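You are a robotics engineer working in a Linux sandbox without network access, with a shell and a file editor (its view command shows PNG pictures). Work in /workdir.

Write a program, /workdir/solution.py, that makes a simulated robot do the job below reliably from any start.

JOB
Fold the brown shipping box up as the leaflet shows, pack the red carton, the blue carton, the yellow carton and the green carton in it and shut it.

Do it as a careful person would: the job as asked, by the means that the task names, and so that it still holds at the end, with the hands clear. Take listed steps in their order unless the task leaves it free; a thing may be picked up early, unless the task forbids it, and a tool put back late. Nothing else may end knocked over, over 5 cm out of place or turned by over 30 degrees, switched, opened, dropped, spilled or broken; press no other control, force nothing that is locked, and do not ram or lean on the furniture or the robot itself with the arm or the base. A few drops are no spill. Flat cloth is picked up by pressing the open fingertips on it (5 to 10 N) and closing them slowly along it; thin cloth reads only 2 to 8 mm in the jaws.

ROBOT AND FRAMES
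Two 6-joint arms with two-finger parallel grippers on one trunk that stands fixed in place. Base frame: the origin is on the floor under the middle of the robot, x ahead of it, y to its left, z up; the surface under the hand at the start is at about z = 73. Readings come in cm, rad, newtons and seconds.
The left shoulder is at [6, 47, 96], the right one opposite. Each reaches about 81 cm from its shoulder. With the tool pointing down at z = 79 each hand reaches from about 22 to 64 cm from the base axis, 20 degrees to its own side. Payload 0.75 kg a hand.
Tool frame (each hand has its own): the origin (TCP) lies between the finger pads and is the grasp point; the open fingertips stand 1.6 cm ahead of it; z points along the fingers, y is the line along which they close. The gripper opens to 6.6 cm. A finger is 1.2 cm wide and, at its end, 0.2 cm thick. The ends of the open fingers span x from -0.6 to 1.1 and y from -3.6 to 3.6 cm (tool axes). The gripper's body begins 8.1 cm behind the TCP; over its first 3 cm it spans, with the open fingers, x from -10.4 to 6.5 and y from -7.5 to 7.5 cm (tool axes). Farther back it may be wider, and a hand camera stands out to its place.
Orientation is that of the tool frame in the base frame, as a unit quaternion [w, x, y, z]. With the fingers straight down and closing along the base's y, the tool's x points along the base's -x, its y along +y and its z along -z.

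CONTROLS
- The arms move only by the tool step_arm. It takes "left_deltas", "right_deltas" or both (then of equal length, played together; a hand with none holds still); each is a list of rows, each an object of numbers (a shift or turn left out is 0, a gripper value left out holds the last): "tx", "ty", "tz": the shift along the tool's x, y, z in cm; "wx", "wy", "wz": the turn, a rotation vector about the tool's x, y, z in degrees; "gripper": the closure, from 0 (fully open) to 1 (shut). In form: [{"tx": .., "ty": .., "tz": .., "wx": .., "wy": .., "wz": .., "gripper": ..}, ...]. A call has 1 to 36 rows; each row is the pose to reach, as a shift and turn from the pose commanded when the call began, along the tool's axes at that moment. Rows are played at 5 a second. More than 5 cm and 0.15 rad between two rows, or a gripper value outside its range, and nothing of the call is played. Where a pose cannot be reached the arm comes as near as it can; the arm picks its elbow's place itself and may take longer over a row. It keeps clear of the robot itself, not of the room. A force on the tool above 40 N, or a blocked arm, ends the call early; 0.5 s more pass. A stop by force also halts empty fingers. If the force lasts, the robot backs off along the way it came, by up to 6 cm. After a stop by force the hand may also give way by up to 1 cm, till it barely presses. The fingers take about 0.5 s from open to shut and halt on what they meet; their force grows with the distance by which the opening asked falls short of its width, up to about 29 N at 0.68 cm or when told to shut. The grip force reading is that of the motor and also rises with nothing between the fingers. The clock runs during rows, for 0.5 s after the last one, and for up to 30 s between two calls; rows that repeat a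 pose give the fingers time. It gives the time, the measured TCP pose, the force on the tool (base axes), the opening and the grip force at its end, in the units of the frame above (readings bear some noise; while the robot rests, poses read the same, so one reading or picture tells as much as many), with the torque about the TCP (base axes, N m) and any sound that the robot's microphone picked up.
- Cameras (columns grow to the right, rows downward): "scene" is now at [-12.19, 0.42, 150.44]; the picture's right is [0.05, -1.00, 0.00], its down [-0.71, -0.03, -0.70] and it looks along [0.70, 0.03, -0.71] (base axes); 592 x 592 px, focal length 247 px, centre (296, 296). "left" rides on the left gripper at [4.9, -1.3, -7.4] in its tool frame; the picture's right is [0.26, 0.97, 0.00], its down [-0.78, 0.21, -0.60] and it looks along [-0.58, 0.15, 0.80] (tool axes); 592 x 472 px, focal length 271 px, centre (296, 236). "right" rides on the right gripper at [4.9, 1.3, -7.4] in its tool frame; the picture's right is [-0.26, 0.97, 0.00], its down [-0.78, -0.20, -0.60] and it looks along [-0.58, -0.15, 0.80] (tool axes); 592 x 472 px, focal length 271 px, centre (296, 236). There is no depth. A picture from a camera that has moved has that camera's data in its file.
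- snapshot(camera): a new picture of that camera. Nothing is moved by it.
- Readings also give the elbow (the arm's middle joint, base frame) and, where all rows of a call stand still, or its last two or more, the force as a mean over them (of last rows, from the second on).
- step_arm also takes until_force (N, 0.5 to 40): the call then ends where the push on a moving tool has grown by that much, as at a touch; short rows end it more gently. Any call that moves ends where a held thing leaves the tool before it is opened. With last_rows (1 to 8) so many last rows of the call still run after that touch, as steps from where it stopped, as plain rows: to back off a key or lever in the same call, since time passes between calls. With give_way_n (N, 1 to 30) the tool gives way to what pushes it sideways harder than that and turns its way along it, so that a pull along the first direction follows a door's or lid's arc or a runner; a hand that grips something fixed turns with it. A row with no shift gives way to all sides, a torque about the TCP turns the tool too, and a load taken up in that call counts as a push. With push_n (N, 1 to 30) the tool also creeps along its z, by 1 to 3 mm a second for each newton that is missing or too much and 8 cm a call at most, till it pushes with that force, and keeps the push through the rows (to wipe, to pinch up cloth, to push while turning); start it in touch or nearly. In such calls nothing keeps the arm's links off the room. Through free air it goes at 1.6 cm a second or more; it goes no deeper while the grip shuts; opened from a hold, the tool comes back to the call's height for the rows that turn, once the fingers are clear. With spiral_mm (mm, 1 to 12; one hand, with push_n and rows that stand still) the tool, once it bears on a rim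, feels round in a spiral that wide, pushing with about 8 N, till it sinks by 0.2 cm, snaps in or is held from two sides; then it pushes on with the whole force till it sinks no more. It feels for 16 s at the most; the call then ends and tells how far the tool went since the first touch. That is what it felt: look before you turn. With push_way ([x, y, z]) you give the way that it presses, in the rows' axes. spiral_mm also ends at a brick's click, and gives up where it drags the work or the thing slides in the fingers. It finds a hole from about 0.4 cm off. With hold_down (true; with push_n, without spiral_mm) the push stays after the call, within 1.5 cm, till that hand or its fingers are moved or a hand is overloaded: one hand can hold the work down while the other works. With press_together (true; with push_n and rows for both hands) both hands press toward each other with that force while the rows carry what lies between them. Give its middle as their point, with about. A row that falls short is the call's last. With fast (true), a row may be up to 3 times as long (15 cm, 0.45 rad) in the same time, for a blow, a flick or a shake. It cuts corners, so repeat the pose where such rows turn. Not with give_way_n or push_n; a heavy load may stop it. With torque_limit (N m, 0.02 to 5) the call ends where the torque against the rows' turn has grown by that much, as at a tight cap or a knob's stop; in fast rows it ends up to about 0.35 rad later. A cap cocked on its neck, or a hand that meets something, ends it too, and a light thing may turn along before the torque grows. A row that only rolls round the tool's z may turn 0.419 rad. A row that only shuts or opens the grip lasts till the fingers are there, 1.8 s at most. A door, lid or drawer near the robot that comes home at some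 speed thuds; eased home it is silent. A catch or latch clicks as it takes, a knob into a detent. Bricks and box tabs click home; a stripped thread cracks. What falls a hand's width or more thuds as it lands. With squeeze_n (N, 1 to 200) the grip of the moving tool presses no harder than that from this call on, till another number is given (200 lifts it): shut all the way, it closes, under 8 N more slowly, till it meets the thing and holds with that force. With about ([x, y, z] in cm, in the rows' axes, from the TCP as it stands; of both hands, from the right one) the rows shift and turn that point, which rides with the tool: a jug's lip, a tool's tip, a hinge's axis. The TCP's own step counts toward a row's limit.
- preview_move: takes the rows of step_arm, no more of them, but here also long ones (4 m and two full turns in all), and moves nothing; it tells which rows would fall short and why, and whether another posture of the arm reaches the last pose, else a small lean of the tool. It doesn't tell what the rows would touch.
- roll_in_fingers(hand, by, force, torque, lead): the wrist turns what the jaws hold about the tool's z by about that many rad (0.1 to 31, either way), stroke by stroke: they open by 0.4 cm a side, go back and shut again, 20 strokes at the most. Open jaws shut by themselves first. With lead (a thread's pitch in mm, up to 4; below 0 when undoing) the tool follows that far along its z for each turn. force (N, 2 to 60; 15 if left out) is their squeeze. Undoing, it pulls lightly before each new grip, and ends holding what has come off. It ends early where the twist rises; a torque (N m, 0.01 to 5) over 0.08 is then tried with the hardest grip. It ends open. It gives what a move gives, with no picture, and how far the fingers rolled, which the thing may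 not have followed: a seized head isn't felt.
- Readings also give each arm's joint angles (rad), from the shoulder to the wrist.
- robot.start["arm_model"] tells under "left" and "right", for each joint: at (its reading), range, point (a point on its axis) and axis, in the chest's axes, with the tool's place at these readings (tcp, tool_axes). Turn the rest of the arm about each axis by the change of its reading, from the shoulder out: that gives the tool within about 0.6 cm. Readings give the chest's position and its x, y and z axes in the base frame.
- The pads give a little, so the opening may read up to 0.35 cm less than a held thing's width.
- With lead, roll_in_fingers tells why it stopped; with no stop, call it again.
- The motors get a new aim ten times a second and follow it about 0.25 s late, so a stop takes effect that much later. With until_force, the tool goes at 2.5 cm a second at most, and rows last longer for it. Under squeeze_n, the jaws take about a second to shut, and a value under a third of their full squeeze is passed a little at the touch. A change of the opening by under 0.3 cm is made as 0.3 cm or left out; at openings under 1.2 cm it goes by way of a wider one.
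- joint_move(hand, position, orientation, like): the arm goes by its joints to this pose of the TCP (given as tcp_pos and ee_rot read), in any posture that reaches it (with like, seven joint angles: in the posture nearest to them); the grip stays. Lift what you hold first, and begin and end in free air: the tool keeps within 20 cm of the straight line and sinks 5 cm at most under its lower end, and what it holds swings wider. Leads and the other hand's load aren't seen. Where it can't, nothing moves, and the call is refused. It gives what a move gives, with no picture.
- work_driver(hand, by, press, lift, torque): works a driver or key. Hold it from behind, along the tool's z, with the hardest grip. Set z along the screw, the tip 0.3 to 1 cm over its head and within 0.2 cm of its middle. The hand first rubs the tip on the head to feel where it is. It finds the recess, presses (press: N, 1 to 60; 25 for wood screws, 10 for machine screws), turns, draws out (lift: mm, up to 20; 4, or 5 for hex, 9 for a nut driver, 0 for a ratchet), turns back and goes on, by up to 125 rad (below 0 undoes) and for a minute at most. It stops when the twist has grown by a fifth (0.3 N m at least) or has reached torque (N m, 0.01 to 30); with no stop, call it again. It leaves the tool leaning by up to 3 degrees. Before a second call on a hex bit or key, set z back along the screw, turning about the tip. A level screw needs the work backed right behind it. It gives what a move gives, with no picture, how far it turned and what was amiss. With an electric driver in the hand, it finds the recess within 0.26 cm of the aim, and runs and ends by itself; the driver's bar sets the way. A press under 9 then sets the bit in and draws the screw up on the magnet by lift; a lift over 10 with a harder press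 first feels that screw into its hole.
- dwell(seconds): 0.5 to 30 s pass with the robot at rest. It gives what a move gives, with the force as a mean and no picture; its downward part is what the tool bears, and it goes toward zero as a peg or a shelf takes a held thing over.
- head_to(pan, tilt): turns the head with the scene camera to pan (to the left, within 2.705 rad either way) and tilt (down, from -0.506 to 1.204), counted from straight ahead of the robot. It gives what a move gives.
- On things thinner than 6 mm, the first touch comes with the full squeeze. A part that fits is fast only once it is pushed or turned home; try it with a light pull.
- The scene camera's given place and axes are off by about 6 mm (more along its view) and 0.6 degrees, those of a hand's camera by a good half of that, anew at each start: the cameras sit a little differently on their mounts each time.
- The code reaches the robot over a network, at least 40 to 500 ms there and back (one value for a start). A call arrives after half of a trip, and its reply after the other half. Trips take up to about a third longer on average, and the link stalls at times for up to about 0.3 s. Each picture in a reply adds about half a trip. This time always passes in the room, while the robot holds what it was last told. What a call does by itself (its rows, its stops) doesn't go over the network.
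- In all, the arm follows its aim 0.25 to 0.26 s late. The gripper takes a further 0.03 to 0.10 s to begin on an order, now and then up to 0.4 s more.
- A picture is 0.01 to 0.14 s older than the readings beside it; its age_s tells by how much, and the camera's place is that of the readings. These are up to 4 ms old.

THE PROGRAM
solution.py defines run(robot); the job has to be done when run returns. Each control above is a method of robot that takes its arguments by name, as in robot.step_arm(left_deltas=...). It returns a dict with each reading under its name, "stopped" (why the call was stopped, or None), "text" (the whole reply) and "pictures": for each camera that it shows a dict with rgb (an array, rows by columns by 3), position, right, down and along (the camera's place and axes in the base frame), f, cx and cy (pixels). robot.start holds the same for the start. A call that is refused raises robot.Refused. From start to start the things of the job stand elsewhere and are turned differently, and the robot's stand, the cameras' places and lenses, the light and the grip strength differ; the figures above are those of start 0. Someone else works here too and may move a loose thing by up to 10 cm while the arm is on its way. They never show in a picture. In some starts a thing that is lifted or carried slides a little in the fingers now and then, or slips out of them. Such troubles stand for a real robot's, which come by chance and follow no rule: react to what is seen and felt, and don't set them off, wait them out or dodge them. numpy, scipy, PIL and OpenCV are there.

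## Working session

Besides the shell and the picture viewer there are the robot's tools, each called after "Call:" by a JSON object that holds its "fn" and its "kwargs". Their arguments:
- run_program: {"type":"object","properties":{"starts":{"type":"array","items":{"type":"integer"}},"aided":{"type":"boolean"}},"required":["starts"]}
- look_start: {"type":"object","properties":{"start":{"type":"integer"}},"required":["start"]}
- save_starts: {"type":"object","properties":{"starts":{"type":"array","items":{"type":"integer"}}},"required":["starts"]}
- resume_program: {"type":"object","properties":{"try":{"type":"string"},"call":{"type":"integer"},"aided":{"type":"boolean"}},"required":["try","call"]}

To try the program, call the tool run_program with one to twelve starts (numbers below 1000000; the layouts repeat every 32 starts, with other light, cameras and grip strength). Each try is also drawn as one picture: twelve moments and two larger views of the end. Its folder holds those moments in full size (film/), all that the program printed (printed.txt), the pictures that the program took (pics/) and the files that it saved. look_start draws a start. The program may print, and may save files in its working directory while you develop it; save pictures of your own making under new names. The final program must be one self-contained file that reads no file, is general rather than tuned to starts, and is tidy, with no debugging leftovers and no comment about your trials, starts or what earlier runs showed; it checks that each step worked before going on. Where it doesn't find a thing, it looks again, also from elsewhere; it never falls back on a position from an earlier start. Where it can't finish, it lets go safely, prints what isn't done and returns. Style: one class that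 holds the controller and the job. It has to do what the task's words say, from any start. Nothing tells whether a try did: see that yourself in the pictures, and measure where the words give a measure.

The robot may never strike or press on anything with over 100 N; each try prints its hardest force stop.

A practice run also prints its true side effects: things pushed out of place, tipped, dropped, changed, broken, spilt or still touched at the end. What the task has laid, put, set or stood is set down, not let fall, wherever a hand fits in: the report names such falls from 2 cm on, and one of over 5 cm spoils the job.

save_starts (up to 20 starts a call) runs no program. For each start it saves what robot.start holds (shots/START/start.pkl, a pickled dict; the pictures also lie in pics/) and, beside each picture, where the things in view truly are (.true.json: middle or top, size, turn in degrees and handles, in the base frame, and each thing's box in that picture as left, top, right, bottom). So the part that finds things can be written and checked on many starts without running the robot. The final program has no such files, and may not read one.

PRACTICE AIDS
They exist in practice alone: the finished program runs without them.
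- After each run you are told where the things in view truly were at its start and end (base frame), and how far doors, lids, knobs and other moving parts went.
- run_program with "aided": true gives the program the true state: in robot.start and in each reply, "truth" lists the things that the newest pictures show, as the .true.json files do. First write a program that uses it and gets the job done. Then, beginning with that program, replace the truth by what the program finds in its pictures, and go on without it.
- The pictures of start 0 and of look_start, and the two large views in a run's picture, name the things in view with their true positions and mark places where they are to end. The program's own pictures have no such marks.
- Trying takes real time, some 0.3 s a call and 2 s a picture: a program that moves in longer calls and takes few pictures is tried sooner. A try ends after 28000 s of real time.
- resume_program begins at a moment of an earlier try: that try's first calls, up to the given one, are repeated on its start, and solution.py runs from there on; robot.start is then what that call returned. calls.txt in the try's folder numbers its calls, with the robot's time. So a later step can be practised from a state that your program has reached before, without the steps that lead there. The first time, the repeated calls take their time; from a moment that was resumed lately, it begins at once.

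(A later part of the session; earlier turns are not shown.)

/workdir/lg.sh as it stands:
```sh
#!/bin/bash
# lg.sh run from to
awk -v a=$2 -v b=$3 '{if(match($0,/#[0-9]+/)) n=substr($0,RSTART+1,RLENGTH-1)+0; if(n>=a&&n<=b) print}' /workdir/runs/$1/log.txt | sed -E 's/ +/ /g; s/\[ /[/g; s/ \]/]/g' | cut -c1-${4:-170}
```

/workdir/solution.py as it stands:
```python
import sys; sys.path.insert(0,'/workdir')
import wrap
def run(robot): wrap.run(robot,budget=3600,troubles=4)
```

```bash
cd /workdir && ./lg.sh 081_start0 396 403 200; echo ------; ./lg.sh 081_start2 392 399 200; echo -----; ./lg.sh 081_start16 398 416 200; echo -----;  ./lg.sh 081_start12 441 460 200
```

```text
 #396 L2 [0.25 -7.19 1.95] e[0.25 0.12 0.22] F[-2. 1. -4.] w1.9/27 | [39.8 1.4 177.] t0 fr=90 top=86 in=75 nW=89 nfe=90 nbe=90 fW=89 ffe=90 fbe=89
 #397 L13 [0.21 -7.57 1.95] e[0.21 0.19 0.08] F[9. -4. 5.] w1.0/29 | [39.9 1.4 177.] t0 fr=90 top=70 in=108 nW=88 nfe=90 nbe=90 fW=88 ffe=90 fbe=89
 #398 L5 [0.18 -7.55 2.02] e[0.18 0.25 0.22] F[7. -5. 4.] w0.9/27 | [39.9 1.4 177.] t0 fr=90 top=70 in=108 nW=88 nfe=90 nbe=90 fW=88 ffe=90 fbe=89
 > let_go left right
 #399 L3 [0.01 -7.74 1.84] e[0.01 0.06 0.04] F[5. -5. 1.] w4.0/0 | [39.9 1.4 177.] t0 fr=90 top=70 in=109 nW=88 nfe=90 nbe=90 fW=88 ffe=90 fbe=89
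 #400 L3 [0.05 -7.68 7.72] e[0.05 0.12 -0.08] F[0. -0. -3.] w4.0/0 | [39.9 1.4 177.] t0 fr=90 top=70 in=109 nW=88 nfe=90 nbe=90 fW=88 ffe=90 fbe=89
 #401 R6 [0.08 2.95 0.54] e[0.03 -0.24 -0.1] F[4. 2. 6.] w3.9/0 | [39.7 1.4 176.] t0 fr=52 top=52 in=63 nW=88 nfe=88 nbe=91 fW=88 ffe=88 fbe=90
 #402 R3 [0.04 5.14 6.27] e[-0.02 -0. -0.05] F[-3. -5. -4.] w4.0/0 | [39.7 1.4 176.] t0 fr=52 top=52 in=63 nW=86 nfe=88 nbe=88 fW=86 ffe=88 fbe=88
 #403 L12 [10.87 -30.66 19.05] e[-0.17 0.06 0.05] F[-4. 2. -1.] w6.6/0 | [39.7 1.4 176.] t0 fr=52 top=52? in=63 nW=86 nfe=88 nbe=88 fW=86 ffe=88 fbe=88
------
 #392 L2 [0.16 -6.98 2.] e[0.16 0.32 0.27] F[-2. 5. 1.] w1.8/29 | [39.9 1.3 176.] t0 fr=90 top=85 in=77 nW=89 nfe=90 nbe=90 fW=89 ffe=90 fbe=89
 #393 L13 [0.11 -7.38 2.14] e[0.11 0.38 0.27] F[4. -1. 3.] w1.0/33 | [39.9 1.3 176.] t0 fr=90 top=70 in=108 nW=88 nfe=90 nbe=90 fW=88 ffe=90 fbe=89
 #394 L5 [0.13 -7.49 2.1] e[0.13 0.31 0.3] F[8. -5. 4.] w0.8/32 | [39.9 1.3 176.] t0 fr=90 top=71 in=109 nW=88 nfe=90 nbe=90 fW=88 ffe=90 fbe=89
 > let_go left right
 #395 L3 [-0.01 -7.55 1.82] e[-0.01 0.25 0.02] F[-1. 1. 1.] w3.9/0 | [39.9 1.3 176.] t0 fr=90 top=70 in=108 nW=88 nfe=90 nbe=90 fW=88 ffe=90 fbe=89
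 #396 L3 [0.07 -7.79 7.61] e[0.07 0.01 -0.19] F[1. -1. -4.] w3.9/0 | [39.9 1.3 176.] t0 fr=90 top=70 in=108 nW=88 nfe=90 nbe=90 fW=88 ffe=90 fbe=89
 #397 R6 [0.11 2.96 0.56] e[0.09 -0.14 -0.08] F[2. 3. 5.] w3.9/0 | [39.5 1.3 176.] t0 fr=51 top=51 in=63 nW=88 nfe=89 nbe=91 fW=88 ffe=88 fbe=90
 #398 R3 [-0.03 5.07 6.22] e[-0.05 0.02 -0.09] F[-4. -4. -3.] w4.0/0 | [39.5 1.3 176.] t0 fr=51 top=51 in=63 nW=85 nfe=89 nbe=89 fW=84 ffe=88 fbe=87
 #399 L12 [11.18 -30.91 18.95] e[-0.08 -0.07 -0.05] F[-4. 4. 1.] w6.6/0 | [39.5 1.3 176.] t0 fr=51 top=51? in=63 nW=85 nfe=89 nbe=89 fW=84 ffe=88 fbe=87
-----
 #398 L2 [0.19 -7.28 1.67] e[0.19 0.02 -0.06] F[-2. 2. -2.] w1.9/27 | [40. 1.2 175.] t0 fr=90 top=83 in=80 nW=89 nfe=90 nbe=90 fW=89 ffe=90 fbe=88
 #399 L13 [0.11 -7.77 1.78] e[0.11 -0.02 -0.08] F[6. -5. 2.] w1.0/33 | [40. 1.2 175.] t0 fr=90 top=70 in=108 nW=88 nfe=90 nbe=90 fW=88 ffe=90 fbe=88
 #400 L5 [0.14 -7.79 1.85] e[0.14 0.01 0.05] F[6. -5. 1.] w0.8/31 | [40. 1.2 175.] t0 fr=90 top=72 in=109 nW=88 nfe=90 nbe=90 fW=88 ffe=90 fbe=88
 > let_go left right
 #401 L3 [0.11 -7.75 1.85] e[0.11 0.05 0.05] F[4. -3. 2.] w3.9/0 | [40. 1.2 175.] t0 fr=90 top=73 in=106 nW=88 nfe=90 nbe=90 fW=88 ffe=90 fbe=88
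 #402 L3 [0.1 -7.74 7.82] e[0.1 0.06 0.02] F[0. 1. -3.] w3.9/0 | [40. 1.2 175.] t0 fr=90 top=74 in=105 nW=88 nfe=90 nbe=90 fW=88 ffe=90 fbe=88
 #403 R6 [-0.04 2.6 0.54] e[-0.07 -0.18 -0.1] F[4. 3. 3.] w4.0/0 | [39.9 1.3 176.] t0 fr=90 top=75 in=104 nW=89 nfe=90 nbe=91 fW=89 ffe=90 fbe=88
 #404 R3 [0.02 4.78 6.19] e[-0.02 0.05 -0.12] F[-3. -4. -3.] w4.0/0 | [39.9 1.3 176.] t0 fr=90 top=75 in=104 nW=89 nfe=90 nbe=88 fW=89 ffe=90 fbe=86
 #405 L12 [11.64 -31.12 18.94] e[-0.03 -0.11 -0.06] F[-4. 4. 1.] w6.6/0 | [39.9 1.3 176.] t0 fr=90 top=75 in=104 nW=89 nfe=90 nbe=88 fW=89 ffe=90 fbe=86
 #406 R1 [-0.08 4.77 8.] e[-0.11 0.04 -0.] F[-1. -1. -3.] w4.0/0 | [39.9 1.3 176.] t0 fr=90 top=75 in=104 nW=89 nfe=90 nbe=88 fW=89 ffe=90 fbe=86
 #407 R11 [7.32 34.82 19.06] e[0.01 -0.03 0.06] F[-3. -3. -2.] w6.6/0 | [39.9 1.3 176.] t0 fr=90 top=75 in=104 nW=89? nfe=90 nbe=88 fW=89? ffe=90? fbe=86?
 > survey left front inner
 #408 L13 [1.12 0.34 23.98] e[0.15 -0.04 0.03] F[5. -8. -3.] w6.6/0 | [39.9 1.3 176.] t0 fr=90 top=75 in=104 nW=89 nfe=90 nbe=88 fW=89 ffe=90? fbe=86
 #409 snap left | [39.9 1.3 176.] t0 fr=90 top=75 in=104 nW=89 nfe=90 nbe=88 fW=89 ffe=90? fbe=86
 fit left 159/0 d[-0.24 0.2 0.14] dq0.00
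 -> err [-0.55 0.18 0.35] top=85/75 in=95/104 nbe=85/88 ffe=97/90
> press_front
 > let_go left right
 #410 L13 [11.35 -30.92 18.97] e[0.01 -0.06 -0.03] F[-4. 2. -0.] w6.6/0 | [39.9 1.3 176.] t0 fr=90 top=75 in=104 nW=89? nfe=90 nbe=88 fW=89? ffe=90? fbe=86?
 > approach left
 option (0, 1) 0.45
 #411 L9 [0.08 -7.88 10.13] e[0.08 0.03 -0.02] F[5. -5. -0.] w4.9/0 | [39.9 1.3 176.] t0 fr=90 top=75 in=104 nW=89 nfe=90 nbe=88 fW=89 ffe=90 fbe=86
 #412 snap left | [39.9 1.3 176.] t0 fr=90 top=75 in=104 nW=89 nfe=90 nbe=88 fW=89 ffe=90 fbe=86
 fit left 119/0 d[0.08 -0.05 -0.06] dq0.02
 -> err [-0.47 0.14 0.29] top=85/75 in=95/104 nbe=85/88 ffe=97/90
 #413 L26 [0.11 -7.78 9.15] e[0.11 0.13 -0.] F[1. 1. -3.] w4.9/0 | [40. 1.3 176.] t0 fr=89 top=86 in=94 nW=89 nfe=90 nbe=88 fW=89 ffe=90 fbe=86
 !! 413 ['heard: click, click']
> survey left front
 #414 L12 [1.1 0.42 23.86] e[0.14 0.04 -0.09] F[3. -4. -3.] w6.6/0 | [40. 1.3 176.] t0 fr=89 top=86 in=94 nW=89 nfe=90 nbe=88 fW=89 ffe=90? fbe=86
 #415 snap left | [40. 1.3 176.] t0 fr=89 top=86 in=94 nW=89 nfe=90 nbe=88 fW=89 ffe=90? fbe=86
 fit left 158/0 d[-0.09 0.06 -0.] dq0.00
 -> err [-0.66 0.2 0.29] top=90/86 in=90/94 nbe=85/88 ffe=97/90
== 415 folding the wings and the flap t=972 real 1315 | [40. 1.3 176.] t0 fr=89 top=86 in=94 nW=89 nfe=90 nbe=88 fW=89 ffe=90? fbe=86
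@@ 415 folding the far wing | err [-0.66 0.2 0.29] top=90/86 in=90/94 nbe=85/88 ffe=97/90
> fold_in_air far wing
 > lift_lid
 > let_go left right
 #416 L13 [11.34 -30.82 19.02] e[-0.02 0.01 0.02] F[-3. 4. 0.] w6.6/0 | [40. 1.3 176.] t0 fr=89 top=86 in=94 nW=89? nfe=90 nbe=88 fW=89? ffe=90? fbe=86?
 > grip_wall left [-0. -7.8 -0.] [1. 0. 0.]
 > approach left 0.14
 option (0, 1) 0.39
-----
 #441 R2 [0.21 -7.12 1.65] e[0.21 -0.01 -0.07] F[7. -7. 4.] w2.2/4 | [39.9 1.9 177.] t0 fr=89 top=97 in=61 nW=90 nfe=90 nbe=90? fW=90 ffe=90 fbe=89
 #442 R2 [0.15 -7.27 1.78] e[0.15 0.03 0.05] F[0. 0. -4.] w1.6/27 | [39.9 1.9 177.] t0 fr=90 top=76 in=90 nW=89 nfe=90 nbe=90? fW=89 ffe=90 fbe=89
 #443 R13 [0.08 -7.53 1.86] e[0.08 0.22 -0.] F[5. -3. 1.] w1.0/26 | [39.9 1.9 177.] t0 fr=90 top=70 in=109 nW=88 nfe=90 nbe=90? fW=88 ffe=90 fbe=89
 #444 R5 [0.1 -7.61 1.85] e[0.1 0.19 0.05] F[7. -5. 2.] w0.9/23 | [39.9 1.9 177.] t0 fr=90 top=70 in=109 nW=88 nfe=90 nbe=90? fW=88 ffe=90 fbe=89
 > let_go left right
 #445 L6 [-0.11 2.99 0.56] e[-0.15 -0.12 -0.08] F[1. 2. 3.] w3.9/0 | [39.9 1.9 177.] t0 fr=90 top=71 in=110 nW=88 nfe=90 nbe=90? fW=88 ffe=90 fbe=89
 #446 L3 [0.12 5.05 6.22] e[0.07 -0.01 -0.09] F[-3. -4. -4.] w4.0/0 | [39.9 1.9 177.] t0 fr=90 top=71 in=109 nW=88 nfe=90 nbe=90? fW=88 ffe=90 fbe=88
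 #447 R3 [-0.02 -7.64 1.82] e[-0.02 0.16 0.02] F[2. -3. 2.] w3.9/0 | [39.9 1.9 177.] t0 fr=90 top=70 in=108 nW=88 nfe=90 nbe=90? fW=88 ffe=90 fbe=88
 #448 R3 [-0.01 -7.68 7.71] e[-0.01 0.12 -0.09] F[0. -1. -2.] w3.9/0 | [39.9 1.9 177.] t0 fr=90 top=70 in=108 nW=88 nfe=90 nbe=90? fW=88 ffe=90 fbe=88
 #449 L1 [0.21 5.22 7.76] e[0.17 0.17 -0.24] F[1. -1. -2.] w4.0/0 | [39.9 1.9 177.] t0 fr=90 top=70 in=108 nW=88 nfe=90 nbe=90? fW=88 ffe=90 fbe=88
 #450 L11 [8.04 35.41 19.02] e[0.01 0.08 0.02] F[-4. -3. -2.] w6.6/0 | [39.9 1.9 177.] t0 fr=90 top=70 in=108 nW=88 nfe=90 nbe=90? fW=88 ffe=90 fbe=88
 #451 R12 [10.78 -30.58 18.95] e[-0.15 0.03 -0.05] F[-3. 3. -0.] w6.6/0 | [39.9 1.9 177.] t0 fr=90 top=70 in=108 nW=88? nfe=90 nbe=90? fW=88? ffe=90 fbe=88?
 > survey right front inner
 #452 R13 [1.07 0.14 23.91] e[0.02 -0.13 -0.17] F[1. -1. 0.] w6.6/0 | [39.9 1.9 177.] t0 fr=90 top=70 in=108 nW=88 nfe=90 nbe=90? fW=88 ffe=90 fbe=88
 #453 snap right | [39.9 1.9 177.] t0 fr=90 top=70 in=108 nW=88 nfe=90 nbe=88 fW=88 ffe=90 fbe=88?
 fit right 227/0 d[0.07 -0.03 -0.79] dq0.00
 -> err [-0.27 0.01 -0.32] top=85/70 in=95/108 nbe=85/88
> press_front
 > let_go left right
 #454 R13 [11.36 -30.44 19.06] e[-0.06 0.04 0.06] F[-5. 2. 0.] w6.6/0 | [39.9 1.9 177.] t0 fr=90 top=70 in=108 nW=88? nfe=90 nbe=88 fW=88? ffe=90? fbe=88?
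 > approach right
 option (0, 1) 0.46
 #455 R9 [0.04 -7.96 10.08] e[0.04 -0.05 -0.07] F[5. -5. -0.] w4.9/0 | [39.9 1.9 177.] t0 fr=90 top=70 in=108 nW=88 nfe=90 nbe=88 fW=88 ffe=90 fbe=88
 #456 snap right | [39.9 1.9 177.] t0 fr=90 top=70 in=108 nW=88 nfe=90 nbe=88 fW=88 ffe=90 fbe=88
 fit right 156/3 d[0.08 -0.14 -0.1] dq0.00
 -> err [-0.19 -0.13 -0.41] top=85/70 in=95/108 nbe=85/88
 #457 R26 [0.06 -7.89 9.07] e[0.06 0.01 -0.08] F[0. -1. -4.] w4.9/0 | [39.9 1.9 177.] t0 fr=90 top=70 in=108 nW=88 nfe=90 nbe=88 fW=88 ffe=90 fbe=88
> survey right front
 #458 R12 [1.06 0.28 24.4] e[0. 0.01 0.31] F[1. -2. -3.] w6.6/0 | [39.9 1.9 177.] t0 fr=90 top=70 in=108 nW=88 nfe=90 nbe=88 fW=88 ffe=90? fbe=88
 #459 snap right | [39.9 1.9 177.] t0 fr=90 top=70 in=108 nW=88 nfe=90 nbe=88 fW=88 ffe=90? fbe=88
 fit right 220/1 d[-0.1 0.07 -0.08] dq0.00
 -> err [-0.29 -0.06 -0.49] top=90/70 in=90/108 nbe=84/88 fbe=85/88
== 459 folding the wings and the flap t=1060 real 1458 | [39.9 1.9 177.] t0 fr=90 top=70 in=108 nW=88 nfe=90 nbe=88 fW=88 ffe=90? fbe=88
@@ 459 folding the far wing | err [-0.29 -0.06 -0.49] top=90/70 in=90/108 nbe=84/88 fbe=85/88
> fold_in_air far wing
 > lift_lid
 > let_go left right
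 #460 R13 [11.37 -30.47 19.05] e[-0.12 0.05 0.06] F[-4. 3. 1.] w6.6/0 | [39.9 1.9 177.] t0 fr=90 top=70 in=108 nW=88? nfe=90 nbe=88 fW=88? ffe=90? fbe=88?
 > grip_wall right [-0. -7.8 -0.] [1. 0. 0.]
 > approach right 0.14
 option (0, 1) 0.39
```

```bash
cd /workdir; grep -n "def " job.py job2.py | head -100
```

```text
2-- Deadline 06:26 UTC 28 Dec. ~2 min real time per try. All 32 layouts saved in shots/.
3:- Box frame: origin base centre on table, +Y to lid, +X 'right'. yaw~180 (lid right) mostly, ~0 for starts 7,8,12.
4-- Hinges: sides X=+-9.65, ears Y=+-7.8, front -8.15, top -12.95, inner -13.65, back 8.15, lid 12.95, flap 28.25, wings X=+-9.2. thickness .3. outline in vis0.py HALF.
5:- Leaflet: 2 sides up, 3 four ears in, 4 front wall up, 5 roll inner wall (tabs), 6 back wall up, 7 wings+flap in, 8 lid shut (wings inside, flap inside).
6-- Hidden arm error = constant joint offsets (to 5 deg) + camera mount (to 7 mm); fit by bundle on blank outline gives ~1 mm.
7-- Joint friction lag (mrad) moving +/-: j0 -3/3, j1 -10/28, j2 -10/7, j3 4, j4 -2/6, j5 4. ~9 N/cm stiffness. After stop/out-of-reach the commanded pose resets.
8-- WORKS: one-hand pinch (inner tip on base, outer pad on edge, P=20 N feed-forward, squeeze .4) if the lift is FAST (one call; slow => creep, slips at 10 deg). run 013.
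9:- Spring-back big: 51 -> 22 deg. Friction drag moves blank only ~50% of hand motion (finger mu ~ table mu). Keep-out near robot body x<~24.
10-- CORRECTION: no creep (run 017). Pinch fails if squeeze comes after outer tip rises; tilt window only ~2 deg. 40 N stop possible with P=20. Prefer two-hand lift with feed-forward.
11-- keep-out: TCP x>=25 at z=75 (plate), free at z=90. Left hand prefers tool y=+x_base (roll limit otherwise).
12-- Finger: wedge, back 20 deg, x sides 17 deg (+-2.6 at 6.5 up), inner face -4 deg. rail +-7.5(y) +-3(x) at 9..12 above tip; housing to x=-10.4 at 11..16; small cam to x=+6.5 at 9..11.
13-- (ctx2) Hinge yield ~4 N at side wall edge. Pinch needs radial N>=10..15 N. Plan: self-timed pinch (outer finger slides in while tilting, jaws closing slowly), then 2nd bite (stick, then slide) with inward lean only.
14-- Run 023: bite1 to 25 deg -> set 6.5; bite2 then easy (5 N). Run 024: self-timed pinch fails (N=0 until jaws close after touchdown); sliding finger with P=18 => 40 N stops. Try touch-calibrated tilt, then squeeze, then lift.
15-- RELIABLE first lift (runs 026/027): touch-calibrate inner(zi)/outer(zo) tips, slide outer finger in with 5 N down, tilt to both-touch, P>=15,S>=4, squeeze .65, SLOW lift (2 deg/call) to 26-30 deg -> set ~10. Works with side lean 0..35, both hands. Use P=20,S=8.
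--
job.py:3:def cs(deg): return np.cos(np.radians(deg)),np.sin(np.radians(deg))
job.py:4:def atan(y,x): return np.degrees(np.arctan2(y,x))
job.py:6:    def __init__(s,robot,run=None):
job.py:10:    def upd(s,t=None):
job.py:15:    def sense(s,tag=''):
job.py:17:    def wait(s,t):
job.py:19:    def grip(s,h): return s.reading[h+'_finger_force']
job.py:20:    def side(s,h): return Y if h=='left' else -Y
job.py:21:    def best(s,h,poses,options,enough=.25,other=None):
job.py:32:    def tool(s,h,u,ph,ga):
job.py:38:    def jaw(s,h,H,u,ga,x,z,ph,g,P=0,S=0,sq=0,end=1):
job.py:41:    def tips(s,h,H,u,ga):
job.py:44:    def over(s,h,pose,z=81):
job.py:49:    def pinch(s,h,H,u,ga,L,top=12.5,P=18,S=5):
job.py:62:        def edge(th):
job.py:68:    def bite_path(s,L,th0,top,most,clear=.7):
job.py:70:        def at(th):
job.py:79:    def bite(s,h,key,hinge,out,L,top=140,P=16,S=4,th0=None,helper=None,other=None):
job.py:81:        def poses(o):
job.py:99:    def relay(s,A,B,key,sx,L=4.78):
job.py:102:        def helper():
job.py:105:    def take_wall(s,h,key,sx,y,c,yaw,extra=None):
job.py:112:    def leave_wall(s,h):
job.py:114:    def heave(s,A,B,sx,top=54):
job.py:121:        def lifted(al):
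job.py:130:    def hold(s,h,at,P=20,g=6):
job.py:132:        def pose(lean,up=0):
job.py:136:    def unhold(s,h):
job.py:138:    def park(s,h):
job.py:140:    def ear_pose(s,sx,sy,o,e,g=0,up=0,w=87,place=None):
job.py:144:    def ear(s,h,key,sx,sy,top=154):
job.py:154:    def drag(s,c,yaw,P=15):
job.py:160:            def at(h,u,up=0,P=0):
job.py:167:    def raise_end(s,A,B,sy,L,far,sx=1,top=92):
job.py:173:        def tilted(ga,k):
job.py:175:        def fork(o,th,dz=0,out=0,g=4.6):
job.py:192:    def roll(s,h,x0=0,rho=3.1):
job.py:194:        def way(o):
job.py:210:    def crease(s,*a):
job2.py:4:    def upd(s,t=None):
job2.py:8:    def hinge(s,key,along=0,**ang):
job2.py:11:    def clear(s,pose,skip=(),**ang):
job2.py:14:    def face(s,H,o,w,rho,g=0,back=0,side=0):
job2.py:18:    def fold(s,h,key,along,leans,top=140,lead=45):
job2.py:27:    def front(s,o,x=0,g=0,up=0,P=0):
job2.py:29:    def take_front(s,h,x=0,leans=(0,-10,10)):
job2.py:32:    def shift(s,h,c,yaw):
job2.py:35:    def raise_lid(s,A,B,rest=25,top=90):
job2.py:37:        def tilted(k,P=0):
job2.py:39:        def fork(o,th,dz=0,out=0,g=4.6):
job2.py:48:    def side_grip(s,o,y=0,g=0,up=0,P=0,sx=1):
job2.py:50:    def take_side(s,h,y,leans,flips=(1,-1)):
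job2.py:54:    def fold_flap(s,h,top=141,lead=42):
job2.py:62:    def on_front(s,o,up=0,P=0,g=5):
job2.py:64:    def press_front(s,h):
job2.py:67:    def sweep_pose(s,o,b,l,r,off=.5,tilt=42):
job2.py:71:    def sweep_at(s,o,b,l,r,P=0,fwd=0):
job2.py:75:    def on_flap(s,o,l,f,rho=2.3,off=.15,g=5):
job2.py:78:    def corner(s,o,b,l,a,tilt,g,P=0,up=0):
job2.py:83:    def tuck_pose(s,o,l,f,a=4,rho=2.3,off=0,S=0):
job2.py:87:    def backstop(s,o,off=0,up=0,S=0):
```

```bash
cd /workdir && ls runs/055* runs/054* && cat runs/055*/solution.py 2>/dev/null | head -60; tail -30 runs/055*/printed.txt; ls
```

```text
runs/054_start0:
calls.txt
film
film.png
log.pkl
out.pkl
pics
printed.txt
solution.py

runs/055_start0:
calls.txt
film
film.png
log.pkl
out.pkl
pics
printed.txt
solution.py
import sys; sys.path.insert(0,'/workdir')
from job import *
def run(robot):
    d=Job(robot,'054_start0'); h='left'; r='right'
    def fine(): print('     ',{v:d.truth[k]['now'] for k,v in SHORT.items() if k in d.truth and v in('sR','sL','fw','wt','iw')})
    try:
        d.verbose=True; p,R=d.aimed(h)
        def at(o,z,P=0):
            T=frame(d.B@np.array([-np.tan(np.radians(o[0])),-np.tan(np.radians(o[2])),-1]),d.B@X*o[1]); return d.W(6,-7.85,z),T,0,-P*Z
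        o=d.best(r,lambda o:[at(o,8),at(o,5)],[(l,f,k) for k in (10,20) for l in (10,20) for f in (1,-1)],.2)
        d.over(r,at(o,8),z=83); d.move({r:[at(o,6.2),at(o,5.5)]},step=.5); d.snap(r)
        for P in (10,20,30): d.move({r:[at(o,5.2,P)]*2}); fine()
        d.move({h:[(p,R,1)]*2}); fine(); d.move({h:[(p,R,0)]*2}); fine()
        d.move({r:[at(o,6),at(o,9)]}); fine()
        d.move({h:[(p,R,3)]*2}); fine()
    finally: d.save()
   option (20, 1, 10) [0.09 0.07 0.28]
#263 R[ 6.02 -7.84 10.13] e[0.02 0.01 0.13] F[ 1. 10.  1.] w0.0/23 | [36.5, -0.2, 73.2] 176.0 t0 sR=88 sL=88 feR=90 feL=90 beR=77 beL=70 fw=90 wt=60 iw=120 wL=1
#264 R[ 5.91 -7.82  5.69] e[-0.09  0.03  0.19] F[-0. -2.  2.] w0.0/22 | [36.5, -0.3, 73.2] 176.0 t0 sR=88 sL=88 feR=90 feL=90 beR=77 beL=70 fw=90 wt=60 iw=119 wL=1
#265 snap right  [36.5, -0.3, 73.2] 176.0 t0 sR=88 sL=88 feR=90 beL=70 fw=90 wt=60 iw=119 wL=1
#266 R[ 5.96 -7.7   5.14] e[-0.04  0.15 -0.06] F[-1. -3. 16.] w0.0/22 | [36.5, -0.3, 73.2] 176.0 t0 sR=88 sL=88 feR=90 beL=70 fw=90 wt=60 iw=119 wL=1
      {'sR': 88.0, 'sL': 88.0, 'fw': 90.5, 'wt': 60.4, 'iw': 119.0}
#267 R[ 5.96 -7.78  5.25] e[-0.04  0.07  0.05] F[-2. -8. 25.] w0.0/23 | [36.5, -0.3, 73.2] 176.0 t0 sR=88 sL=88 feR=90 beL=70 fw=90 wt=61 iw=119 wL=1
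      {'sR': 88.0, 'sL': 88.0, 'fw': 90.5, 'wt': 60.9, 'iw': 118.6}
#268 R[ 5.97 -7.66  5.07] e[-0.03  0.19 -0.13] F[ -3. -14.  33.] w0.0/23 | [36.5, -0.3, 73.2] 176.0 t0 sR=88 sL=88 feR=90 beL=70 fw=90 wt=68 iw=112 wL=1
      {'sR': 88.3, 'sL': 88.3, 'fw': 90.4, 'wt': 68.5, 'iw': 111.5}
  !! 269  ['heard: click, click']
#269 L[-6.2  -8.28  2.23] e[-0.13  0.03  0.15] F[ 6. -4. -0.] w1.2/1 | [36.5, -0.3, 73.1] 176.0 t0 sR=89 sL=89 feR=90 beL=70 fw=91 wt=83 iw=97 wL=1
      {'sR': 88.9, 'sL': 88.9, 'fw': 90.6, 'wt': 82.9, 'iw': 96.8}
#270 L[-6.07 -8.24  2.16] e[-0.    0.06  0.07] F[-2.  1.  7.] w0.9/16 | [36.6, -0.2, 73.1] 176.0 t0 sR=89 sL=89 feR=90 beL=70 fw=90 wt=86 iw=95 wL=1
      {'sR': 89.0, 'sL': 89.0, 'fw': 90.5, 'wt': 85.5, 'iw': 95.0}
#271 R[ 6.   -7.72  8.46] e[ 0.    0.13 -0.54] F[-1.  1. -3.] w0.0/22 | [36.6, -0.3, 73.1] 176.0 t0 sR=89 sL=89 feR=90 beL=70 fw=90 wt=86 iw=95 wL=1
      {'sR': 89.1, 'sL': 89.1, 'fw': 90.2, 'wt': 85.6, 'iw': 94.9}
#272 L[-6.18 -8.32  2.18] e[-0.11 -0.01  0.1 ] F[ 2. -2.  1.] w3.0/0 | [36.6, -0.3, 73.1] 176.0 t0 sR=89 sL=89 feR=90 beL=70 fw=89 wt=84 iw=95 wL=1
      {'sR': 89.1, 'sL': 89.1, 'fw': 89.4, 'wt': 83.9, 'iw': 95.2}
__pycache__
a1.py
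a2.py
a3.py
a4.py
a5.py
a6.py
a7.py
a8.py
a9.py
build.py
core.py
dev.py
dry.py
dry2.py
ed.py
final.py
geo.py
job.py
job2.py
job_old.py
kin.py
lead.pkl
lg.sh
lib.py
model.py
mont.py
off.py
pics
pnp.pkl
runs
s1.py
s2.py
shots
sol.sh
solution.py
src
start0
summ.py
t1.py
t10.py
t11.py
t12.py
t2.py
t3.py
t4.py
t5.py
t6.py
t7.py
t8.py
t9.py
v.png
v1.py
v10.py
v11.py
v2.py
v3.py
v4.py
v5.py
v6.py
v7.py
v8.py
v9.py
vis0.py
wrap.py
```

```bash
cd /workdir && grep -hE "@@|==|TROUBLE|!!|^end" runs/081_start16/log.txt | cut -c1-220 | tail -42
```

```text
@@ 239 raising the far wall | err [-0.59  0.4   1.09] 
@@ 251 raising the far wall | err [-0.65  0.35  1.13] 
@@ 263 raising the far wall | err [-0.66  0.22  0.09] fbe=-5/-8
@@ 263 moving the box | err [-0.66  0.22  0.09] fbe=-5/-8
== 285 folding the ears in t=656 real 854 | [ 39.    6.2 179. ] t0 nW=84 nfe=-9 nbe=-9 fW=87 ffe=-12 fbe=-12
@@ 285 folding the near front ear | err [-0.54  0.29  0.65] 
@@ 300 folding the far front ear | err [-0.62  0.32  0.63] nfe=86/90
@@ 311 folding the near back ear | err [-0.61  0.2   0.87] nfe=86/90 ffe=101/90
 @@ 311 moving the box | err [-0.61  0.2   0.87] nfe=86/90 ffe=101/90
@@ 341 folding the far back ear | err [-0.33  0.43  1.39] nfe=87/90 nbe=86/90 ffe=97/89
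== 352 rolling the front wall t=838 real 1139 | [ 38.1   0.5 177. ] t0 nW=84 nfe=90 nbe=90 fW=86 ffe=89 fbe=88
@@ 352 rolling the front wall | err [-0.22  0.44  0.67] nbe=86/90 ffe=97/89
 @@ 352 moving the box | err [-0.22  0.44  0.67] nbe=86/90 ffe=97/89
@@ 387 rolling the front wall | err [-0.56  0.23  0.35] nbe=85/90 ffe=98/89
   !! 413  ['heard: click, click']
== 415 folding the wings and the flap t=972 real 1315 | [ 40.    1.3 176. ] t0 fr=89 top=86 in=94 nW=89 nfe=90 nbe=88 fW=89 ffe=90? fbe=86
@@ 415 folding the far wing | err [-0.66  0.2   0.29] top=90/86 in=90/94 nbe=85/88 ffe=97/90
@@ 464 folding the near wing | err [-0.59  0.17  0.01] top=90/86 in=90/95 nfe=83/90 ffe=95/90 fbe=84/88
@@ 493 folding the flap | err [-0.55  0.22  0.26] top=89/86 in=90/95 bk=37/33 lid=-5/-1 nfe=84/90 nwg=63/60 ffe=95/90 fbe=81/88
@@ 510 bending the near wing in | err [-0.59  0.2   1.19] in=90/95 nW=85/89 nfe=84/90 nbe=85/89 ffe=95/90 fbe=82/88
    !! 524 stopped in row 16 (right hand): the held thing left the tool; the commanded pose is now the measured one []
@@ 534 bending the far wing in | err [-0.6   0.13  0.98] in=90/95 bk=4/2 lid=-3/-0 nfe=84/90 nbe=83/89 ffe=95/90 fbe=85/88
== 547 packing the cartons t=1311 real 2103 | [ 40.3   4.  182. ] t0 fr=90 top=86 in=95 bk=2 flap=67 nW=89 nfe=90? nbe=89 nwg=96 fW=89 ffe=90? fbe=88 fwg=94?
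@@ 547 moving the box | err [-0.62  0.22  0.96] top=89/86 in=90/95 nfe=84/90 nbe=81/89 ffe=95/90 fbe=85/88
@@ 571 packing the red carton | err [-0.58  0.07  0.26] in=90/95 nfe=84/90 nbe=80/89 ffe=95/90 fbe=85/88
@@ 584 packing the blue carton | err [-0.56  0.06  0.35] in=90/95 nfe=84/90 nbe=81/89 ffe=84/90 fbe=85/88
@@ 598 packing the yellow carton | err [-0.55  0.09  0.38] in=90/95 nfe=84/90 nbe=81/89 ffe=84/90
@@ 612 packing the green carton | err [-0.55  0.1   0.39] in=90/95 nfe=84/90 nbe=81/89 ffe=84/90
== 626 shutting the lid t=1472 real 2328 | [ 38.3   0.5 180. ] t0 fr=89 top=84 in=95 bk=2 flap=67 nW=89? nfe=90 nbe=89 nwg=96 fW=89? ffe=90? fbe=88? fwg=94
@@ 626 shutting the lid | err [-0.54  0.11  0.4 ] in=90/95 nfe=84/90 nbe=81/89 ffe=84/90
TROUBLE the box is not where it was ['<lambda>', 'stand_lid_up', 'approach']
TROUBLE the box is not where it was
@@ 657 shutting the lid | err [-0.77 -0.09  0.64] in=90/96 flap=71/67 nfe=84/90 nbe=81/88 ffe=82/90
TROUBLE the box is not where it was ['<lambda>', 'stand_lid_up', 'approach']
TROUBLE the box is not where it was
@@ 689 shutting the lid | err [-0.77 -0.21  0.52] top=80/83 in=90/96 flap=72/67 nW=86/89 nfe=84/90 nbe=81/88 ffe=81/90
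TROUBLE the box is not where it was ['<lambda>', 'stand_lid_up', 'approach']
TROUBLE the box is not where it was
@@ 721 shutting the lid | err [-0.79 -0.19  1.21] top=77/82 in=90/97 bk=11/9 lid=-4/-1 flap=71/67 nW=86/89 nfe=84/90 nbe=79/88 ffe=81/90 fbe=91/88
TROUBLE the box is not where it was ['<lambda>', 'stand_lid_up', 'approach']
TROUBLE the box is not where it was
end 739 real 2747 cpu 153 {'joint_move': array([6.  , 6.76]), 'step_arm': array([ 550.  , 2282.57]), 'snapshot': array([177.  , 239.42]), 'dwell': array([ 6.  , 43.55])} | [ 41.1   5.  182. ] t0 fr=90 top=82 in=98 bk=27?
```

```bash
cd /workdir && ./lg.sh 081_start16 637 658 200 | sed -E 's/nW=.*fbe=[0-9]+\??//' ; echo; grep -hE "@@|==|TROUBLE|!!|^end" runs/081_start7/log.txt | cut -c1-200 | tail -12
```

```text
 #637 R12 [10.28 24.6 29.77] e[0.11 0.13 0.02] F[-2. -3. 0.] w6.6/0 | [40.5 3.9 181.] t0 fr=90 top=85 in=96 bk=3 flap=67?  fwg=94?
 #638 snap right | [40.5 3.9 181.] t0 fr=90 top=85 in=96 bk=3 flap=67?  fwg=94?
 fit right 242/31 d[-0.13 -0.03 0.07] dq0.01
 fit right 244/31 d[-0.13 -0.03 0.06] dq0.00
 fit right 244/31 d[-0.13 -0.03 0.06] dq0.00
 -> err [-0.67 0.13 0.43] top=82/85 in=90/96 bk=7/3 lid=-7/-1 nfe=84/90 nbe=81/89 ffe=84/90
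 > approach right
 option (-15, 1) 0.18
 #639 R23 [-0. 30.73 7.98] e[-0. 0.09 -0.02] F[4. 1. 3.] w0.0/26 | [40.5 4. 181.] t0 fr=90 top=85 in=96 bk=3? flap=67  fwg=94
 #640 R1 [-0.02 30.75 7.] e[-0.02 0.12 -0.07] F[4. 1. 1.] w0.0/26 | [40.5 4. 181.] t0 fr=90 top=85 in=96 bk=3? flap=67  fwg=94
 #641 snap right | [40.5 4. 181.] t0 fr=90 top=85 in=96 bk=3? flap=67  fwg=94
 fit right 124/7 d[0.06 0.05 0.02] dq0.02
 -> err [-0.62 0.08 0.45] in=90/96 bk=7/3 lid=-7/-1 nfe=85/90 nbe=81/89 ffe=84/90
 #642 L8 [0.11 -8.18 1.9] e[0.16 -0.18 -0.16] F[-5. 5. -0.] w0.8/33 | [40.6 4.2 181.] t7 fr=90 top=85 in=96 bk=3? flap=67  fwg=94
 #643 R5 [-0.02 27.75 1.02] e[-0.02 0.12 -0.05] F[4. 1. 2.] w0.0/26 | [40.6 4.2 181.] t7 fr=90 top=85 in=96 bk=3? flap=67  fwg=94
 #644 L8 [-0.01 -7.88 1.84] e[0.04 -0.16 -0.16] F[1. -2. 12.] w0.8/33 R8 [-0.06 25.59 7.58] e[-0.06 0.13 -0.12] F[-0. 0. -3.] w0.0/25 | [40.7 4.1 182.] t0 fr=90 top=85 in=96 bk=3? lid=2 flap=67 nW=89?
 > let_go left
 #645 L5 [0.02 -7.73 1.79] e[0.07 -0.01 -0.21] F[1. -1. 2.] w3.9/0 | [40.8 4.1 182.] t0 fr=89 top=84 in=96 bk=3? lid=2 flap=67  fwg=94
 #646 L3 [0.01 -7.65 7.93] e[0.05 0.07 -0.07] F[1. -1. -3.] w3.9/0 | [40.8 4.1 182.] t0 fr=89 top=84 in=96 bk=3? lid=2 flap=67  fwg=94
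 #647 L13 [9.17 -29.21 18.98] e[0.02 -0.04 -0.02] F[-4. 3. -1.] w6.6/0 | [40.8 4.1 182.] t0 fr=89 top=84 in=96? bk=26 lid=2 flap=67  fwg=94
 > approach left 0.15
 option (45, 1) 0.6
 #648 L8 [0.01 -9.26 9.41] e[0.01 -0.01 -0.08] F[3. -3. 2.] w5.0/0 | [40.8 4.1 182.] t0 fr=89 top=84 in=96 bk=26? lid=2 flap=67  fwg=94
 #649 snap left | [40.8 4.1 182.] t0 fr=89 top=84 in=96 bk=26? lid=2 flap=67  fwg=94
 fit left 85/75 d[0.19 0.23 0.57] dq0.02
TROUBLE the box is not where it was ['<lambda>', 'stand_lid_up', 'approach']
TROUBLE the box is not where it was
> let_go left right
 #650 R3 [-0.21 25.47 7.87] e[-0.21 0.02 0.17] F[-3. -0. -3.] w4.0/0 | [40.7 5. 182.] t0 fr=89 top=84 in=96 bk=26? lid=3 flap=67  fwg=94
 #651 R3 [-0.84 27.66 13.13] e[-0. 0.11 -0.13] F[1. 0. -3.] w4.0/0 | [40.7 5. 182.] t0 fr=89 top=84 in=96 bk=26? flap=67  fwg=94
 #652 L8 [9.16 -29.19 18.95] e[0.02 -0.02 -0.05] F[-4. 3. -2.] w6.6/0 | [40.7 5. 182.] t0 fr=89 top=84 in=96? bk=9 flap=67  fwg=94
 #653 R13 [10.89 36.9 19.01] e[0.08 0.09 0.01] F[-4. -1. 1.] w6.6/0 | [40.7 5. 182.] t0 fr=89 top=84 in=96 bk=9? flap=67  fwg=94
#654 snap scene | [40.7 5. 182.] t0 fr=89 top=84 in=96 bk=9? flap=67  fwg=94
 fit scene 366/0 d[0.11 0.52 0.17] dq0.01
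 -> err [-0.71 -0.4 -0.38] in=90/96 bk=22/9 lid=-15/-1 flap=71/67 nfe=84/90 nbe=81/88 ffe=83/90
> survey left back lid
 #655 L14 [9.77 8.7 24.09] e[0.15 0.02 -0.19] F[1. -9. -1.] w6.6/0 | [40.7 5. 182.] t0 fr=89? top=84 in=96 bk=9 flap=67  fwg=94?
 #656 snap left | [40.7 5. 182.] t0 fr=89? top=84 in=96 bk=9 flap=67  fwg=94?
 fit left 212/0 d[-0.06 0.31 1.02] dq0.01
 fit left 212/0 d[-0.06 0.32 1.07] dq0.01
 -> err [-0.77 -0.09 0.64] in=90/96 flap=71/67 nfe=84/90 nbe=81/88 ffe=82/90
#657 L14 [8.62 -28.47 18.94] e[-0.01 0.04 -0.06] F[-3. 3. 0.] w6.6/0 | [40.7 5. 182.] t0 fr=89 top=84 in=96 bk=9? flap=67  fwg=94
@@ 657 shutting the lid | err [-0.77 -0.09 0.64] in=90/96 flap=71/67 nfe=84/90 nbe=81/88 ffe=82/90
> stand_lid_up
 > let_go left right
 > grip_wall left [-0. -7.8 -0.] [1. 0. 0.]
 > approach left 0.14
 option (0, 1) 0.44
 #658 L13 [-0. -7.76 8.06] e[-0. 0.04 0.06] F[3. -4. 2.] w4.0/0 | [40.7 5. 182.] t0 fr=89 top=84 in=96 bk=9 flap=67?  fwg=94?

@@ 512 packing the red carton | err [ 0.03 -0.03 -0.73] nfe=85/90 nbe=83/88 ffe=100/90 fbe=80/88
@@ 526 packing the blue carton | err [ 0.05 -0.02 -0.55] nfe=85/90 nbe=84/88 ffe=100/90 fbe=80/88
@@ 539 packing the yellow carton | err [ 0.07 -0.02 -0.53] nfe=84/90 nbe=84/88 ffe=100/90 fbe=80/88
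@@ 552 packing the green carton | err [ 0.08 -0.12 -0.53] nfe=84/90 nbe=84/88 ffe=100/90 fbe=80/88
== 565 shutting the lid t=1275 real 1974 | [ 37.7   1.  181. ] t0 fr=89 top=88 in=91 bk=3 flap=65 nW=89? nfe=90 nbe=88 nwg=91 fW=89? ffe=90? fbe=88? fwg=95
@@ 565 shutting the lid | err [ 0.09 -0.13 -0.51] lid=3/0 nfe=84/90 nbe=84/88 ffe=100/90 fbe=80/88
@@ 598 shutting the lid | err [-0.09 -0.08 -0.38] bk=40/90 flap=70/65 nfe=85/90 nbe=84/90 ffe=100/90 fbe=80/89
TROUBLE the box is not where it was ['<lambda>', 'stand_lid_up', 'approach']
TROUBLE the box is not where it was
@@ 624 shutting the lid | err [-0.14 -0.07  0.04] in=90/93 bk=37/41 lid=29/23 nfe=84/90 nbe=84/90 ffe=100/90 fbe=79/89
 @@ 624 moving the box | err [-0.14 -0.07  0.04] in=90/93 bk=37/41 lid=29/23 nfe=84/90 nbe=84/90 ffe=100/90 fbe=79/89
end 655 real 2325 cpu 108 {'joint_move': array([4.  , 3.69]), 'step_arm': array([ 504.  , 1964.09]), 'snapshot': array([140.  , 182.57]), 'dwell': array([ 7.  , 43.88])} | [ 39.6  16.1 183. ] t0 fr=89
```

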